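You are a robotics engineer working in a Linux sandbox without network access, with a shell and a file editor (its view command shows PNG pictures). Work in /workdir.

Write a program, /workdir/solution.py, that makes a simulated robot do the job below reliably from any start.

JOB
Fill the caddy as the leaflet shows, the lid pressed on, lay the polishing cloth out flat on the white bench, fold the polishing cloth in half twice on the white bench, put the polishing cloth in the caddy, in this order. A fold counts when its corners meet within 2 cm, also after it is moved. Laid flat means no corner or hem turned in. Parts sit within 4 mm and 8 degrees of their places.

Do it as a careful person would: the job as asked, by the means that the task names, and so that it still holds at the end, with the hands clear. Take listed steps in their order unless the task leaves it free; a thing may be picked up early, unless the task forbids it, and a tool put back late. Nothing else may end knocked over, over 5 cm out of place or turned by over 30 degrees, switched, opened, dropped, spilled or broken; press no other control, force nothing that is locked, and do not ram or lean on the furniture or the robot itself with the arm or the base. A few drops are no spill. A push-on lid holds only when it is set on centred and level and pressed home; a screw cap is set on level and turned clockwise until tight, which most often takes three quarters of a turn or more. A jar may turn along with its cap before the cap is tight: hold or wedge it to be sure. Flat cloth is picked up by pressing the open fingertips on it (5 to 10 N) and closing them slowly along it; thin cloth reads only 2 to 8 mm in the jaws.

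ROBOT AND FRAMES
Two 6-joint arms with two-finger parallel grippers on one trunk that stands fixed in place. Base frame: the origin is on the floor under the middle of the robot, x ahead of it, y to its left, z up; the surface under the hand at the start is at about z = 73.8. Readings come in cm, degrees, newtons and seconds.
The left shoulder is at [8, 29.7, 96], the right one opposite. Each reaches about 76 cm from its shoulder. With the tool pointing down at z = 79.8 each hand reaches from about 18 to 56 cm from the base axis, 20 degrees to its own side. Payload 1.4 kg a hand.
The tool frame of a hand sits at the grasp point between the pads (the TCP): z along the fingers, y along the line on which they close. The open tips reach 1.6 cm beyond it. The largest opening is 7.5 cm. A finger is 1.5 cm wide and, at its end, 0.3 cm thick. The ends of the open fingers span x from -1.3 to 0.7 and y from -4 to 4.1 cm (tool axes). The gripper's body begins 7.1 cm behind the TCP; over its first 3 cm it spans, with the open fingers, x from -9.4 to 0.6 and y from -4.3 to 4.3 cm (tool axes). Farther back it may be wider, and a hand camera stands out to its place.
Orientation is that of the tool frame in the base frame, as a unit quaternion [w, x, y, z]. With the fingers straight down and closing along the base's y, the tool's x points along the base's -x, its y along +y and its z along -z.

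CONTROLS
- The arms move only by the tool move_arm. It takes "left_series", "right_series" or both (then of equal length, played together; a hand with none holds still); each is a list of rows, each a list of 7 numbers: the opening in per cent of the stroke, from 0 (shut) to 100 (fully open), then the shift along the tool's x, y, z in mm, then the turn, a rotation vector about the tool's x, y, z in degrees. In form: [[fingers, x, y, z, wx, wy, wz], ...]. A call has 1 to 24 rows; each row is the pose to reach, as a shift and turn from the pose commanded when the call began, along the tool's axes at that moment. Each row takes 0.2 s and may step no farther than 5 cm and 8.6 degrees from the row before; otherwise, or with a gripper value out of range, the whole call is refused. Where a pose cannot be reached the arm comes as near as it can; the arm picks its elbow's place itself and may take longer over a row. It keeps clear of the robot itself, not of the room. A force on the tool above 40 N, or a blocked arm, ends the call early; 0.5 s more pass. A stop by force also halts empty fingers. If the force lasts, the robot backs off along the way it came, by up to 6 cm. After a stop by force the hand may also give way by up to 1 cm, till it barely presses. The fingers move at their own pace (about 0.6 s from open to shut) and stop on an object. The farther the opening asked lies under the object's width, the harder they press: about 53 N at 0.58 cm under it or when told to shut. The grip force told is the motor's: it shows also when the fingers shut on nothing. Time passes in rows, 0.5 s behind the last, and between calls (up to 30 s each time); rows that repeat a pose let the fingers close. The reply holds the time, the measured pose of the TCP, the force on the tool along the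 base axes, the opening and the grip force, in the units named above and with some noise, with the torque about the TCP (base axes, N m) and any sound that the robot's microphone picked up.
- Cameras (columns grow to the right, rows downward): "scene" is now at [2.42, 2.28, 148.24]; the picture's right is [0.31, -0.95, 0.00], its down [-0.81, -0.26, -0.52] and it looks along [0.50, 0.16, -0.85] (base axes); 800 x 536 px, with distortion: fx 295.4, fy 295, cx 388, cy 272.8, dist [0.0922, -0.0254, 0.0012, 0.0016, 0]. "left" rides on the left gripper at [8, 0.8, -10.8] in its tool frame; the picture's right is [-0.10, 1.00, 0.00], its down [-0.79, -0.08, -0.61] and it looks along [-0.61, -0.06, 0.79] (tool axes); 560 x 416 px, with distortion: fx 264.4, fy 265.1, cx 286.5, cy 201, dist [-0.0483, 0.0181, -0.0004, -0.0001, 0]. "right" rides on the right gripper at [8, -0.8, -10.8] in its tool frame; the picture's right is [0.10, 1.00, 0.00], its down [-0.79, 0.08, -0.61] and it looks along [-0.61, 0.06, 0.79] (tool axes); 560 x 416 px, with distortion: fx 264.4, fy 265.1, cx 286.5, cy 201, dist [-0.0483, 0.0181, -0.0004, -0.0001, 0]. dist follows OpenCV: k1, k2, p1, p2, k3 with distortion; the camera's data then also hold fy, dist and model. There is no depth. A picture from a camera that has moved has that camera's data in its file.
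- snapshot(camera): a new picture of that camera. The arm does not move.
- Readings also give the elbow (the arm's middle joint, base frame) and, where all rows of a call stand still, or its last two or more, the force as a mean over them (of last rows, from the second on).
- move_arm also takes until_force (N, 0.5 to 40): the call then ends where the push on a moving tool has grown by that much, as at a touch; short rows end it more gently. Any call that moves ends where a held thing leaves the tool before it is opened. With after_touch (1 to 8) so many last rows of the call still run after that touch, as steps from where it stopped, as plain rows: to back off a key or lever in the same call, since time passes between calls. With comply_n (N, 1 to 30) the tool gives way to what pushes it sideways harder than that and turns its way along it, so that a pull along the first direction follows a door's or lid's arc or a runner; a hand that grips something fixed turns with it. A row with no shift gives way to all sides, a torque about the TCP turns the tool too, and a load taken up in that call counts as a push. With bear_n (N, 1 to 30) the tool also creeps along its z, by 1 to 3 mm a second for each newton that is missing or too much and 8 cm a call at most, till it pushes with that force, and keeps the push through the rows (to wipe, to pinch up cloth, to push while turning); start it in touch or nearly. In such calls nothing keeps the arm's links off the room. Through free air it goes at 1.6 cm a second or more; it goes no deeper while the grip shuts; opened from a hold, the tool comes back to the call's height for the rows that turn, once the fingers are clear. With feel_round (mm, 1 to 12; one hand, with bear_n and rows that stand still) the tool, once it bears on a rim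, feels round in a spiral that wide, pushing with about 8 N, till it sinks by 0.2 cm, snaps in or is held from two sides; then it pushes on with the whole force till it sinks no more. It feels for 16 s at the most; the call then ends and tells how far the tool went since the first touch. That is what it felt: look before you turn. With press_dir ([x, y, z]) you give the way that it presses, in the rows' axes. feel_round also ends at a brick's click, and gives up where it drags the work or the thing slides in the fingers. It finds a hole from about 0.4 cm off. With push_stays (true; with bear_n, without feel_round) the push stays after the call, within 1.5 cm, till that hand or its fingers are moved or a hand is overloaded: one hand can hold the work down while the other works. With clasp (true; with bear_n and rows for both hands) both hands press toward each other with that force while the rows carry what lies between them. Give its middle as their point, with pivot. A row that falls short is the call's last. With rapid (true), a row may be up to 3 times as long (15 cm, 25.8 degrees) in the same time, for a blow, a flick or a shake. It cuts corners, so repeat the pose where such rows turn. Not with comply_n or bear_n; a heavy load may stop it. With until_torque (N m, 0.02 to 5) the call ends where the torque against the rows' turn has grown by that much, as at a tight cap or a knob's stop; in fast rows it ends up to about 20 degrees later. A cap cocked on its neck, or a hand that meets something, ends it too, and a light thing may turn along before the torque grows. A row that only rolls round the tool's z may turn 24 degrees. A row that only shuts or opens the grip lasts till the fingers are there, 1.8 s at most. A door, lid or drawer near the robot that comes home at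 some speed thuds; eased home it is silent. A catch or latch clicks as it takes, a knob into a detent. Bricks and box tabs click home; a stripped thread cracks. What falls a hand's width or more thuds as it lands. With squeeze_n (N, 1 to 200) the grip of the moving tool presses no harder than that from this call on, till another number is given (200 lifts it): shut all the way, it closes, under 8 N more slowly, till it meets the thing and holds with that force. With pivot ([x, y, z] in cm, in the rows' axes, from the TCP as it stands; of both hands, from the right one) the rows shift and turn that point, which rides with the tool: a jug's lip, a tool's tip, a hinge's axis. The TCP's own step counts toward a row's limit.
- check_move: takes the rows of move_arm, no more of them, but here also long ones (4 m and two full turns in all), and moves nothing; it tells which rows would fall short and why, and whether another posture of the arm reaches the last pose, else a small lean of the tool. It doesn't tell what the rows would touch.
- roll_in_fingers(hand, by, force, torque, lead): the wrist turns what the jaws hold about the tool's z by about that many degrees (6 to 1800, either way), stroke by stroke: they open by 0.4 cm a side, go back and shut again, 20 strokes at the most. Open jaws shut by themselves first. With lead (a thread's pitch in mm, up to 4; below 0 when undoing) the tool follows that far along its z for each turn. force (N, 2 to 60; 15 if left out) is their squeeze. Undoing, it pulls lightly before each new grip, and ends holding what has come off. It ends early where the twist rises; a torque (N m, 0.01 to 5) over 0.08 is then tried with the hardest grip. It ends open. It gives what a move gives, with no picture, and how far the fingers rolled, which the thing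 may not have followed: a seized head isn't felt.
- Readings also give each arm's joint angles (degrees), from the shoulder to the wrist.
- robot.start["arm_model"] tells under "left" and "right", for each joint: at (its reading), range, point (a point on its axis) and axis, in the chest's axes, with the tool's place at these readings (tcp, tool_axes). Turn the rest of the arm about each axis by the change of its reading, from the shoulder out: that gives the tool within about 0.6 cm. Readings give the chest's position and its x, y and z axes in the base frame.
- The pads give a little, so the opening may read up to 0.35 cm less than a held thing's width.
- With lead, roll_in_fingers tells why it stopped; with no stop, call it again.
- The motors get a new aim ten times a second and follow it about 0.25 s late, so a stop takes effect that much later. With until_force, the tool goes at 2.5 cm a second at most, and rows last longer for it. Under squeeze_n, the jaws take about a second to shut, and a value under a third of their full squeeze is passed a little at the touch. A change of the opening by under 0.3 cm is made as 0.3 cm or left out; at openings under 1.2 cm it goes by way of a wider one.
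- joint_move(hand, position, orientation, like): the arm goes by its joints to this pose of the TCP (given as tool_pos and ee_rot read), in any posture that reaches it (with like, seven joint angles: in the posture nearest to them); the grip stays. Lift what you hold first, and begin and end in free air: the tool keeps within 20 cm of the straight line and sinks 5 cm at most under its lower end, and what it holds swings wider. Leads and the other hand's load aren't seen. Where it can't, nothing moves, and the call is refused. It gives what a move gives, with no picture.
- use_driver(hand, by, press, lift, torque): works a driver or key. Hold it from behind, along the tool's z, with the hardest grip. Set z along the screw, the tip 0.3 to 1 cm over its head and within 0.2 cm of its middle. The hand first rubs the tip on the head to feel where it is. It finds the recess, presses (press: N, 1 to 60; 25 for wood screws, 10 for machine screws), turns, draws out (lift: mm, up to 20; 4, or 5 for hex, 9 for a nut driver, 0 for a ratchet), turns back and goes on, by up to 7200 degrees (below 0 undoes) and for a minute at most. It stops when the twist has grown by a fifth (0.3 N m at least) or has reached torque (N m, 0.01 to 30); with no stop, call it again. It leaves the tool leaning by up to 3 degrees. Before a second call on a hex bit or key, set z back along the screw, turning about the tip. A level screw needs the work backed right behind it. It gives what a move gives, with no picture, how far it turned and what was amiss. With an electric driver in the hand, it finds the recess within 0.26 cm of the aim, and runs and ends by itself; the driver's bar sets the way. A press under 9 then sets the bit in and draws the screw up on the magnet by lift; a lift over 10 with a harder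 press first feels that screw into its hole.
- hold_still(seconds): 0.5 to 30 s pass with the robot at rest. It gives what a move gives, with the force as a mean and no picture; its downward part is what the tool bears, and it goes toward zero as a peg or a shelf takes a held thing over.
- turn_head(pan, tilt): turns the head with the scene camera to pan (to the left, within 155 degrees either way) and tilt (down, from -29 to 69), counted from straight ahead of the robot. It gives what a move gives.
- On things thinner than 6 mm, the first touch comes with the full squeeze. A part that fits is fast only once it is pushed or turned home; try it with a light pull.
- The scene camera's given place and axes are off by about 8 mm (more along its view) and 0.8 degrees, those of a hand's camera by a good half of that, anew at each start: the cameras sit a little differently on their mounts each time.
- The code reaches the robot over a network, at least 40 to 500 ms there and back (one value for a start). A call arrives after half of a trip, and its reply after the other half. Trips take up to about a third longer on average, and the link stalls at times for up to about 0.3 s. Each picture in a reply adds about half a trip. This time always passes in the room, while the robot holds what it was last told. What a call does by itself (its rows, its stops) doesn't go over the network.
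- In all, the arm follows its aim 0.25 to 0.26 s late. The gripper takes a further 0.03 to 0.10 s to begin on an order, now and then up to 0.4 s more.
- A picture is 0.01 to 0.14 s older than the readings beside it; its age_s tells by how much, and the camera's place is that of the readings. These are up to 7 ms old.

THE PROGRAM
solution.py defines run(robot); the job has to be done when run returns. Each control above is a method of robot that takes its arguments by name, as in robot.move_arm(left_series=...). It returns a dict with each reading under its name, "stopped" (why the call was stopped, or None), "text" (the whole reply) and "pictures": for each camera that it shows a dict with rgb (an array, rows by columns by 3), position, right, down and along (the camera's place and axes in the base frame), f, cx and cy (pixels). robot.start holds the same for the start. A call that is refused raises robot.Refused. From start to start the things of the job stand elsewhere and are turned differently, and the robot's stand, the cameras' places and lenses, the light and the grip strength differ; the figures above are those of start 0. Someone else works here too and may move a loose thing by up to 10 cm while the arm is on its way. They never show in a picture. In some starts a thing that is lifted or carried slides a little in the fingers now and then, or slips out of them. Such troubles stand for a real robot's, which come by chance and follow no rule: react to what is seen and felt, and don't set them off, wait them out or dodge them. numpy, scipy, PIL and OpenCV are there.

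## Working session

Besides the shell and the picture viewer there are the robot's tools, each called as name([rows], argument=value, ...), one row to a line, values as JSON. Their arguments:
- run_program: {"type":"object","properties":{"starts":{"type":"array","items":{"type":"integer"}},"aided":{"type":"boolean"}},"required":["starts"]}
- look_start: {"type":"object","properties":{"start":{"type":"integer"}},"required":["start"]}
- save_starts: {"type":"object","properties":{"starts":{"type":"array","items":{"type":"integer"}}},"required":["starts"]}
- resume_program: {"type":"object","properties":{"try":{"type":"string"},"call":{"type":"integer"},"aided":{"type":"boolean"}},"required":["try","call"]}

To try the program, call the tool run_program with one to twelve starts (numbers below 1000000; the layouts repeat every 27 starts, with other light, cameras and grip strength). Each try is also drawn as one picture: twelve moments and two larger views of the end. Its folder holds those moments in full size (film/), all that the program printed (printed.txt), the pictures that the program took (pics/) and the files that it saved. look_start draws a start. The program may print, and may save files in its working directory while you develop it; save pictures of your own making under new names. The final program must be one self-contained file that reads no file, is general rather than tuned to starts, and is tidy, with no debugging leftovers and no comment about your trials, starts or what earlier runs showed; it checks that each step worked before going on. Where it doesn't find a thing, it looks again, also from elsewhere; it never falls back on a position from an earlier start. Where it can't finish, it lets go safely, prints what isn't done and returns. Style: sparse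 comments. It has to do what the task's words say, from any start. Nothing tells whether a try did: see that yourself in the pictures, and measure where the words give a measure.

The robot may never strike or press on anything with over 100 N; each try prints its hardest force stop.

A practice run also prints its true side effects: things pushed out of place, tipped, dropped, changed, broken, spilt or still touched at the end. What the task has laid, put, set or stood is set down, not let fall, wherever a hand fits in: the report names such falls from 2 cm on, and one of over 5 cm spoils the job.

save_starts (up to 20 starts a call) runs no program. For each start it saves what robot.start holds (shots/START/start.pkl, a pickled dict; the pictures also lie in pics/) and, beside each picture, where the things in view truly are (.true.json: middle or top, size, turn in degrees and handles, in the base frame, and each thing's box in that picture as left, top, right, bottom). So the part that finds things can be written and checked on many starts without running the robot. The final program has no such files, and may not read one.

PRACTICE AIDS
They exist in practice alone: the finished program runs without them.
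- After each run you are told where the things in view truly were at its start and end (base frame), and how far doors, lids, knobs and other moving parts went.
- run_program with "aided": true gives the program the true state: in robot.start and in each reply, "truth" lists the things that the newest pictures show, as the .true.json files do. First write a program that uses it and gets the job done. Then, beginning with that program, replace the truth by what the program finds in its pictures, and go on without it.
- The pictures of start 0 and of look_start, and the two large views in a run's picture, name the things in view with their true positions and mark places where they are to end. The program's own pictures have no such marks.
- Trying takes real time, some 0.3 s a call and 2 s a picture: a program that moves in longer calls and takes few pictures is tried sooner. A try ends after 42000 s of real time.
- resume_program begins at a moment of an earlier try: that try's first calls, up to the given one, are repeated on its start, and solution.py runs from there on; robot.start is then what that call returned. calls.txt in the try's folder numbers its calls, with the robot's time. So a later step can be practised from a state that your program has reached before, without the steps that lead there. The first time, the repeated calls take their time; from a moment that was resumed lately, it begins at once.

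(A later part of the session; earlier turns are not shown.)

```bash
cd /workdir/dev && cat outline.py body.py
```

```text
# ---------------------------------------------------------------- the cloth's outline

CLOTH_SIDE = 29.7
LEVEL = np.array([1.0, 1.0, 0.0])


def left_of(v):
    return np.cross(UP, v)


class Vertex:
    """A tip of the outline; square tells how much it looks like a free corner of the cloth."""

    def __init__(self, index, point, inward, square):
        self.index, self.point, self.inward, self.square = index, point, inward, square

    def corner(self, other):
        """As one end of a hem that runs to the other vertex."""
        along = unit(other.point - self.point)
        return Corner(self.point, along, left_of(along) * np.sign(left_of(along) @ self.inward))


class Corner:
    """A square corner, with the ways along one of its hems and inward from that hem."""

    def __init__(self, point, along, inward):
        self.point, self.along, self.inward = point, along, inward

    def at(self, along, inward, up=0.0):
        return self.point + self.along * along + self.inward * inward + UP * up

    def turned(self):
        return Corner(self.point, self.inward, self.along)


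class Outline:
    """The cloth's rim in one picture, laid onto a level plane; it runs anticlockwise."""

    CELL, STEP = 0.125, 0.25

    def __init__(self, view, plane, half, bare):
        self.plane, self.half = plane, np.array(half, float)
        grid = plane_grid(plane, half, self.CELL)
        px = view.project(grid)
        self.known = view.shows(px) & (apply(inv(view.T), grid)[..., 2] > 1) & (sample(np.float32(bare), px) > 0.5)
        r, g, b = cv2.split(view.smooth / view.white.astype(np.float32))
        rich = (np.minimum(r, g) - b) / (0.5 * (r + g) + 0.04)
        rough = cloth_mask(view, bare & view.clear)
        full = np.median(rich[rough]) if rough.any() else 1.0
        near = cv2.dilate(np.uint8(rough), np.ones((5, 5), np.uint8))
        self.mask = ndimage.binary_fill_holes((sample(rich * near, px) > 0.42 * full) & self.known)
        self.area = self.mask.sum() * self.CELL ** 2
        self.inside = cv2.distanceTransform(np.uint8(np.pad(self.known, 1)), cv2.DIST_L2, 3)[1:-1, 1:-1] * self.CELL
        rims = cv2.findContours(np.uint8(self.mask), cv2.RETR_EXTERNAL, cv2.CHAIN_APPROX_NONE)[0]
        self.rims = [self.trace(rim) for rim in sorted(rims, key=cv2.contourArea, reverse=True) if len(rim) > 50]
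        self.points, self.seen = self.rims[0] if self.rims else (np.zeros((0, 3)), np.zeros(0, bool))

    def trace(self, rim):
        cells = rim[::-1 if cv2.contourArea(rim, True) > 0 else 1, 0, ::-1].astype(float)
        cells = ndimage.gaussian_filter1d(cells, 1.2, axis=0, mode="wrap")
        run = np.r_[0, np.cumsum(norm(np.diff(cells, axis=0)))] * self.CELL
        cells = np.column_stack([np.interp(np.arange(0, run[-1], self.STEP), run, c) for c in cells.T])
        return self.place(cells), sample(self.inside, cells[:, ::-1]) > 0.4

    def place(self, cells):
        return apply(self.plane, np.c_[cells * self.CELL - self.half, np.zeros(len(cells))])

    def share(self, points):
        """How many of these points show, and how many of those show cloth, as shares."""
        px = ((apply(inv(self.plane), points)[:, :2] + self.half) / self.CELL)[:, ::-1]
        known = sample(self.inside, px) > 0.2
        return known.mean(), (sample(np.float32(self.mask), px) * known).sum() / max(known.sum(), 1)

    def stretch(self, index, first, last):
        return self.points[(index + np.arange(round(first / self.STEP), round(last / self.STEP) + 1)) % len(self.points)]

    def vertices(self):
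        P, found = self.points, []
        legs = [unit(np.roll(P, -k * 10, 0) - P) for k in (1, -1)]
        bend = np.degrees(np.arctan2(np.cross(legs[0], legs[1])[:, 2], (legs[0] * legs[1]).sum(1))) % 360
        for i in np.flatnonzero((bend == ndimage.minimum_filter1d(bend, 17, mode="wrap")) & (bend < 145) & self.seen):
            ahead, behind = self.stretch(i, 0.75, 6), self.stretch(i, -6, -0.75)[::-1]
            ways = [unit(leg[-1] - leg[0]) for leg in (ahead, behind)]
            crooked = max(np.abs((leg - leg[0]) @ left_of(way)).max() for leg, way in zip((ahead, behind), ways))
            angle = np.degrees(np.arccos(ways[0] @ ways[1]))
            flaws = ((angle - 90) / 16) ** 2 + ((bend[i] - 94) / 18) ** 2 + (crooked / 0.4) ** 2
            found.append(Vertex(i, P[i], unit(legs[0][i] + legs[1][i]), 1 / (1 + flaws)))
        return found

    def bulge(self, a, b):
        """How far the rim strays from the straight line between two vertices."""
        count = len(self.points)
        between = self.points[(a.index + np.linspace(0, wrap(b.index - a.index, count), 40).astype(int)) % count]
        return np.abs((between - a.point) @ left_of(unit(b.point - a.point))).max()

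    def quad(self):
        """The corners, anticlockwise, of the four straight sides that fit the rim best."""
        P, normals, offsets = self.points, [], []
        way = unit(np.roll(P, -8, 0) - np.roll(P, 8, 0))
        yaw = np.degrees(np.angle(np.exp(4j * np.arctan2(way[:, 1], way[:, 0])).sum())) / 4
        for along in map(toward, yaw + np.arange(0, 360, 90)):
            x, y = (P[way @ along >= min(0.8, np.sort(way @ along)[-3])] @ axis for axis in (along, left_of(along)))
            slope, offset = 0.0, np.median(y)
            for scale in (1.0, 0.5, 0.3):
                slope, offset = np.polyfit(x, y, 1, w=1 / np.hypot(scale, y - slope * x - offset))
            normals.append((left_of(along) - slope * along)[:2])
            offsets.append(offset)
        return np.array([np.r_[np.linalg.pinv([normals[k - 1], normals[k]]) @ [offsets[k - 1], offsets[k]], P[0, 2]] for k in range(4)])

    def hems(self):
        """Each side's two corners, anticlockwise."""
        quad = self.quad()
        return [(Corner(a, unit(b - a), left_of(unit(b - a))), Corner(b, unit(a - b), left_of(unit(b - a))))
                for a, b in zip(quad, np.roll(quad, -1, 0))]

    def hem(self, side):
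        return min(self.hems(), key=lambda ends: ends[0].inward @ side)

    def flaw(self, sides):
        """Over 1 if this isn't the flat cloth, halved once toward each of the sides."""
        hems = self.hems()
        wrong = [norm(a.point - b.point) - CLOTH_SIDE / (1 + any(abs(a.along @ side) > 0.7 for side in sides)) for a, b in hems]
        lack = spatial.distance.cdist([a.point for a, _ in hems], self.points).min(1).max()
        stray = np.abs(np.min([(self.points - a.point) @ a.inward for a, _ in hems], 0)).max()
        dbg("flaw", self, wrong, lack, stray)
        return max(np.abs(wrong).max() / 1.3, lack / 1.4, stray / 1.3)

    def tip(self, point, inward, within=3.5):
        """The outermost seen point of the rim near this one, or None."""
        best = None
        for P, seen in self.rims:
            depth = (P - point) @ inward
            peak = depth == ndimage.minimum_filter1d(depth, 17, mode="wrap")
            for p in P[peak & ndimage.minimum_filter1d(seen, 3, mode="wrap") & (norm((P - point) * LEVEL) < within)]:
                best = p if best is None or norm(p - point) < norm(best - point) else best
        return best

    def corner(self, near):
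        """Finds a square corner again by its hem and, if that shows, its other edge; or gives None."""
        if not self.rims:
            return None
        P = np.vstack([P[seen] for P, seen in self.rims])
        N = np.vstack([left_of(unit(np.roll(P, -3, 0) - np.roll(P, 3, 0)))[seen] for P, seen in self.rims])
        point, legs = near.point, np.array([near.along, near.inward])
        for band in (6.0, 3.5, 2.0, 1.0, 0.6, 0.5):
            local = (P - point) @ legs.T
            rows, misses = [np.diag([0.05, 0.05, 6.0])], [np.zeros(3)]
            for k in (0, 1):
                on = (np.abs(local[:, 1 - k]) < band) & (N @ legs[1 - k] > 0.9)
                on &= (local[:, k] > 1 - band) & (local[:, k] < 9)
                on &= on.sum() >= 5
                if not k and not on.any():
                    return None
                weight = 1 / np.hypot(1, local[on, k] / 4) / np.hypot(1, 3 * local[on, 1 - k] / band)
                turn = local[on, k] * (left_of(legs[k]) @ legs[1 - k])
                rows.append(np.c_[np.tile(legs[1 - k, :2], (on.sum(), 1)), turn] * weight[:, None])
                misses.append(local[on, 1 - k] * weight)
            dx, dy, turn = np.linalg.lstsq(np.vstack(rows), np.concatenate(misses), rcond=None)[0]
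            point, legs = point + [dx, dy, 0], legs @ rot_z(np.degrees(turn)).T
        return Corner(point, *legs)


# ---------------------------------------------------------------- the robot's body

STROKE = 7.5
FINGER_OUTLINE = np.array([[0.77, 1.96, -4.86], [0.7, 0.67, -1.58], [0.64, 0.13, 1.55], [0.0, 0, 1.37],
                           [-0.65, 0, 1.26], [-2.12, 0, -0.54], [-4.02, 0, -3.57]])
FINGER_BODY = np.array([[x, y, z] for z, far, thick in (
    (1.4, -0.65, 0.3), (0.6, -1.25, 0.4), (-0.3, -2.0, 0.5), (-1.3, -2.6, 0.7), (-2.4, -3.3, 1.05),
    (-3.6, -4.05, 1.5), (-5.2, -5.1, 2.15), (-7.1, -6.2, 2.3))
    for x in np.linspace(0.72, far, 3 if z > -2 else 5) for y in (0, thick)])
FINGER_SLIDE = np.vstack([rectangle([-4.3, 0.3, z], [5.1, 2.2]) for z in (-6.8, -9.5)])
PALM = np.array([[x, y, z] for x in np.linspace(-9.4, 0.7, 6) for y in np.linspace(-4.3, 4.3, 5)
                 for z in (-6.9, -10.2) if z > -8 or abs(y) > 4])
SHELF = Box([23.5, 81, 4])
SHELF_AT = np.array([3.5, 0, 85.6])
BALL = unit([[a, b, c] for a in (-1, 0, 1) for b in (-1, 0, 1) for c in (-1, 0, 1) if a or b or c])


def both_fingers(points, gap):
    return [(points + [0, gap / 2, 0]) * [1, s, 1] for s in (1, -1)]


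def gripper_parts(gap):
    return both_fingers(FINGER_BODY, gap) + both_fingers(FINGER_SLIDE, gap) + [PALM]


def tip_drop(R, gap=0.0):
    """How far the lowest point of the fingers lies below the TCP."""
    return -(np.vstack(both_fingers(FINGER_OUTLINE[2:], gap)) @ R[2, :3]).min()


def limbs(hand, q):
    """Upper arm, elbow, forearm, wrist, motor, camera stalk and camera as (end, end, radius)."""
    T, (shoulder, elbow, fore, wrist) = chain(hand, q)
    bend = elbow + rot_z(q[0]) @ rot_y(q[1] + q[2] - 90) @ [5, 0, 5.5]
    motor, foot, lens = apply(T, [[-4.4, 0, -11], [-2, 0, -12.5], [8.6, 0.8 * SIDE[hand], -11.6]])
    return [(shoulder, elbow, 4.2), (elbow, bend, 5.4), (bend, fore, 4.6), (fore, wrist, 4.8),
            (wrist, motor, 3.4), (foot, lens, 0.8), (lens, lens, 1.6)]


def limb_balls(hand, q):
    a, b, radius = (np.array(v) for v in zip(*limbs(hand, q)))
    t = np.linspace(0, 1, 5)[:, None]
    return (a[:, None] + t * (b - a)[:, None]).reshape(-1, 3), np.repeat(radius, len(t))


def row_share(hand, a, b):
    """The step between two sets of joint readings, as a share of the longest row."""
    step = untwist(inv(fk(hand, a)) @ fk(hand, b))
    return max(norm(step[:3]) / 5.0, norm(step[3:]) / 8.6)


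class Trouble(Exception):
    """The job can't go on."""


class Slip(Trouble):
    """A step went wrong and may be tried again."""


class Blocked(Slip):
    """A step can't be done with things lying as they do."""


class Arms:
    """Drives the soft joints. Friction makes each trail its order by a slack, which is learnt on the way."""

    STIFFNESS = np.array([1.3, 1.25, 1.3, 0.37, 0.25, 0.25])

    def __init__(self, robot):
        self.robot = robot
        self.q, self.heard = {}, []
        self.read(robot.start)
        self.order = dict(self.q)
        self.synced = dict.fromkeys(HANDS, False)
        self.way = {hand: np.zeros(6) for hand in HANDS}
        self.lag = {hand: np.c_[np.zeros(6), [0.26, 0.88, 0.56, 0.5, 0.48, 0.38]] for hand in HANDS}
        self.doubt = {hand: np.tile(np.diag([0.1, 0.02]), (6, 1, 1)) for hand in HANDS}
        self.grip = {hand: self.gap(hand) if self.state[hand + "_finger_force"] < 5 else 0.0 for hand in HANDS}

    def read(self, reply):
        if "left_tool_pos" in reply:
            self.state = reply
            for hand in HANDS:
                R = Rotation.from_quat(np.roll(reply[hand + "_ee_rot"], -1)).as_matrix()
                self.q[hand] = ik(hand, pose(R, reply[hand + "_tool_pos"]), False)
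        if reply.get("heard"):
            self.heard.append(str(reply["heard"]))
        return reply

    def gap(self, hand):
        return self.state[hand + "_finger_gap"]

    def sync(self, hand):
        """Makes the commanded pose a known one; for a hand in free air."""
        if not self.synced[hand]:
            q = self.q[hand]
            T = fk(hand, q)
            try:
                reply = self.robot.joint_move(hand=hand, position=T[:3, 3].tolist(),
                                              orientation=np.roll(Rotation.from_matrix(T[:3, :3]).as_quat(), 1).tolist())
            except self.robot.Refused:
                return
            self.read(reply)
            self.order[hand], self.way[hand], self.synced[hand] = q, np.zeros(6), not reply["stopped"]
            self.lag[hand][:, 0] = 0

    def play(self, orders, **options):
        """Plays each hand's (joint orders, opening) rows together. Gives why they ended early, if so."""
        rows = {hand: [(self.order[hand], self.grip[hand])] for hand in orders}
        for k in range(max(map(len, orders.values()))):
            goal = {hand: series[min(k, len(series) - 1)] for hand, series in orders.items()}
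            for count in itertools.count(2):
                steps = {hand: np.linspace(rows[hand][-1][0], goal[hand][0], count) for hand in orders}
                if all(row_share(hand, a, b) < 0.93 for hand, qs in steps.items() for a, b in zip(qs, qs[1:])):
                    break
            for hand, qs in steps.items():
                rows[hand] += [(q, goal[hand][1]) for q in qs[1:]]
        scale = np.repeat([10, 1], 3)
        for first in range(1, max(map(len, rows.values())), 24):
            series = {}
            for hand in orders:
                back = inv(fk(hand, self.order[hand]))
                part = rows[hand][first:first + 24]
                series[hand + "_series"] = [
                    np.r_[np.clip(100 * grip / STROKE, 0, 100), untwist(back @ fk(hand, q)) * scale].tolist()
                    for q, grip in part]
                self.order[hand], self.grip[hand] = part[-1]
            reply = self.read(self.robot.move_arm(**series, **options))
            why = reply["stopped"] or next((f"short: {v}" for k, v in reply.items() if "out of reach" in k), None)
            if why:
                for hand in orders:
                    self.order[hand], self.way[hand], self.synced[hand] = self.q[hand], np.zeros(6), False
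                return why
        return None

    def follow(self, paths, free=True, **options):
        """Makes the joints themselves follow the rows; learns from where they end up if the hand is free."""
        orders, moved, start = {}, {}, dict(self.q)
        for hand, path in paths.items():
            at, (sag, slack) = self.q[hand], self.lag[hand].T
            orders[hand], moved[hand] = [], np.zeros(6, bool)
            for q, grip in path:
                going = np.abs(q - at) > 0.04
                self.way[hand] = np.where(going, np.sign(q - at), self.way[hand])
                at = np.where(going, q, at)
                moved[hand] |= going
                orders[hand].append((at + sag + self.way[hand] * slack * np.where(moved[hand], 1, 0.7), grip))
        why = self.play(orders, **options)
        for hand, path in paths.items() if free and not why else []:
            miss, P = path[-1][0] - self.q[hand], self.doubt[hand]
            drift = 0.012 + min(0.003 * norm(self.q[hand] - start[hand]), 0.08) if self.synced[hand] else 1.0
            P += np.array([0.3, 1, 1, 1, 0.4, 0.4])[:, None, None] * np.diag([drift, 0.0003])
            H = np.c_[np.ones(6), self.way[hand]] * moved[hand][:, None]
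            spread = (P @ H[..., None])[..., 0]
            gain = spread / ((spread * H).sum(1, keepdims=True) + 0.04)
            self.lag[hand] += gain * miss[:, None]
            P -= gain[..., None] * spread[:, None]
        dbg("follow", self, paths, why)
        return why

    def pushing(self, hand, q, force):
        """The orders with which the tool, held at q, pushes with this force."""
        torque = np.degrees(jacobian(hand, q)[:3].T) @ force / 100
        sag, slack = self.lag[hand].T
        return q + sag + torque / self.STIFFNESS + slack * np.clip(torque / self.STIFFNESS, -1, 1) * 0.6
```

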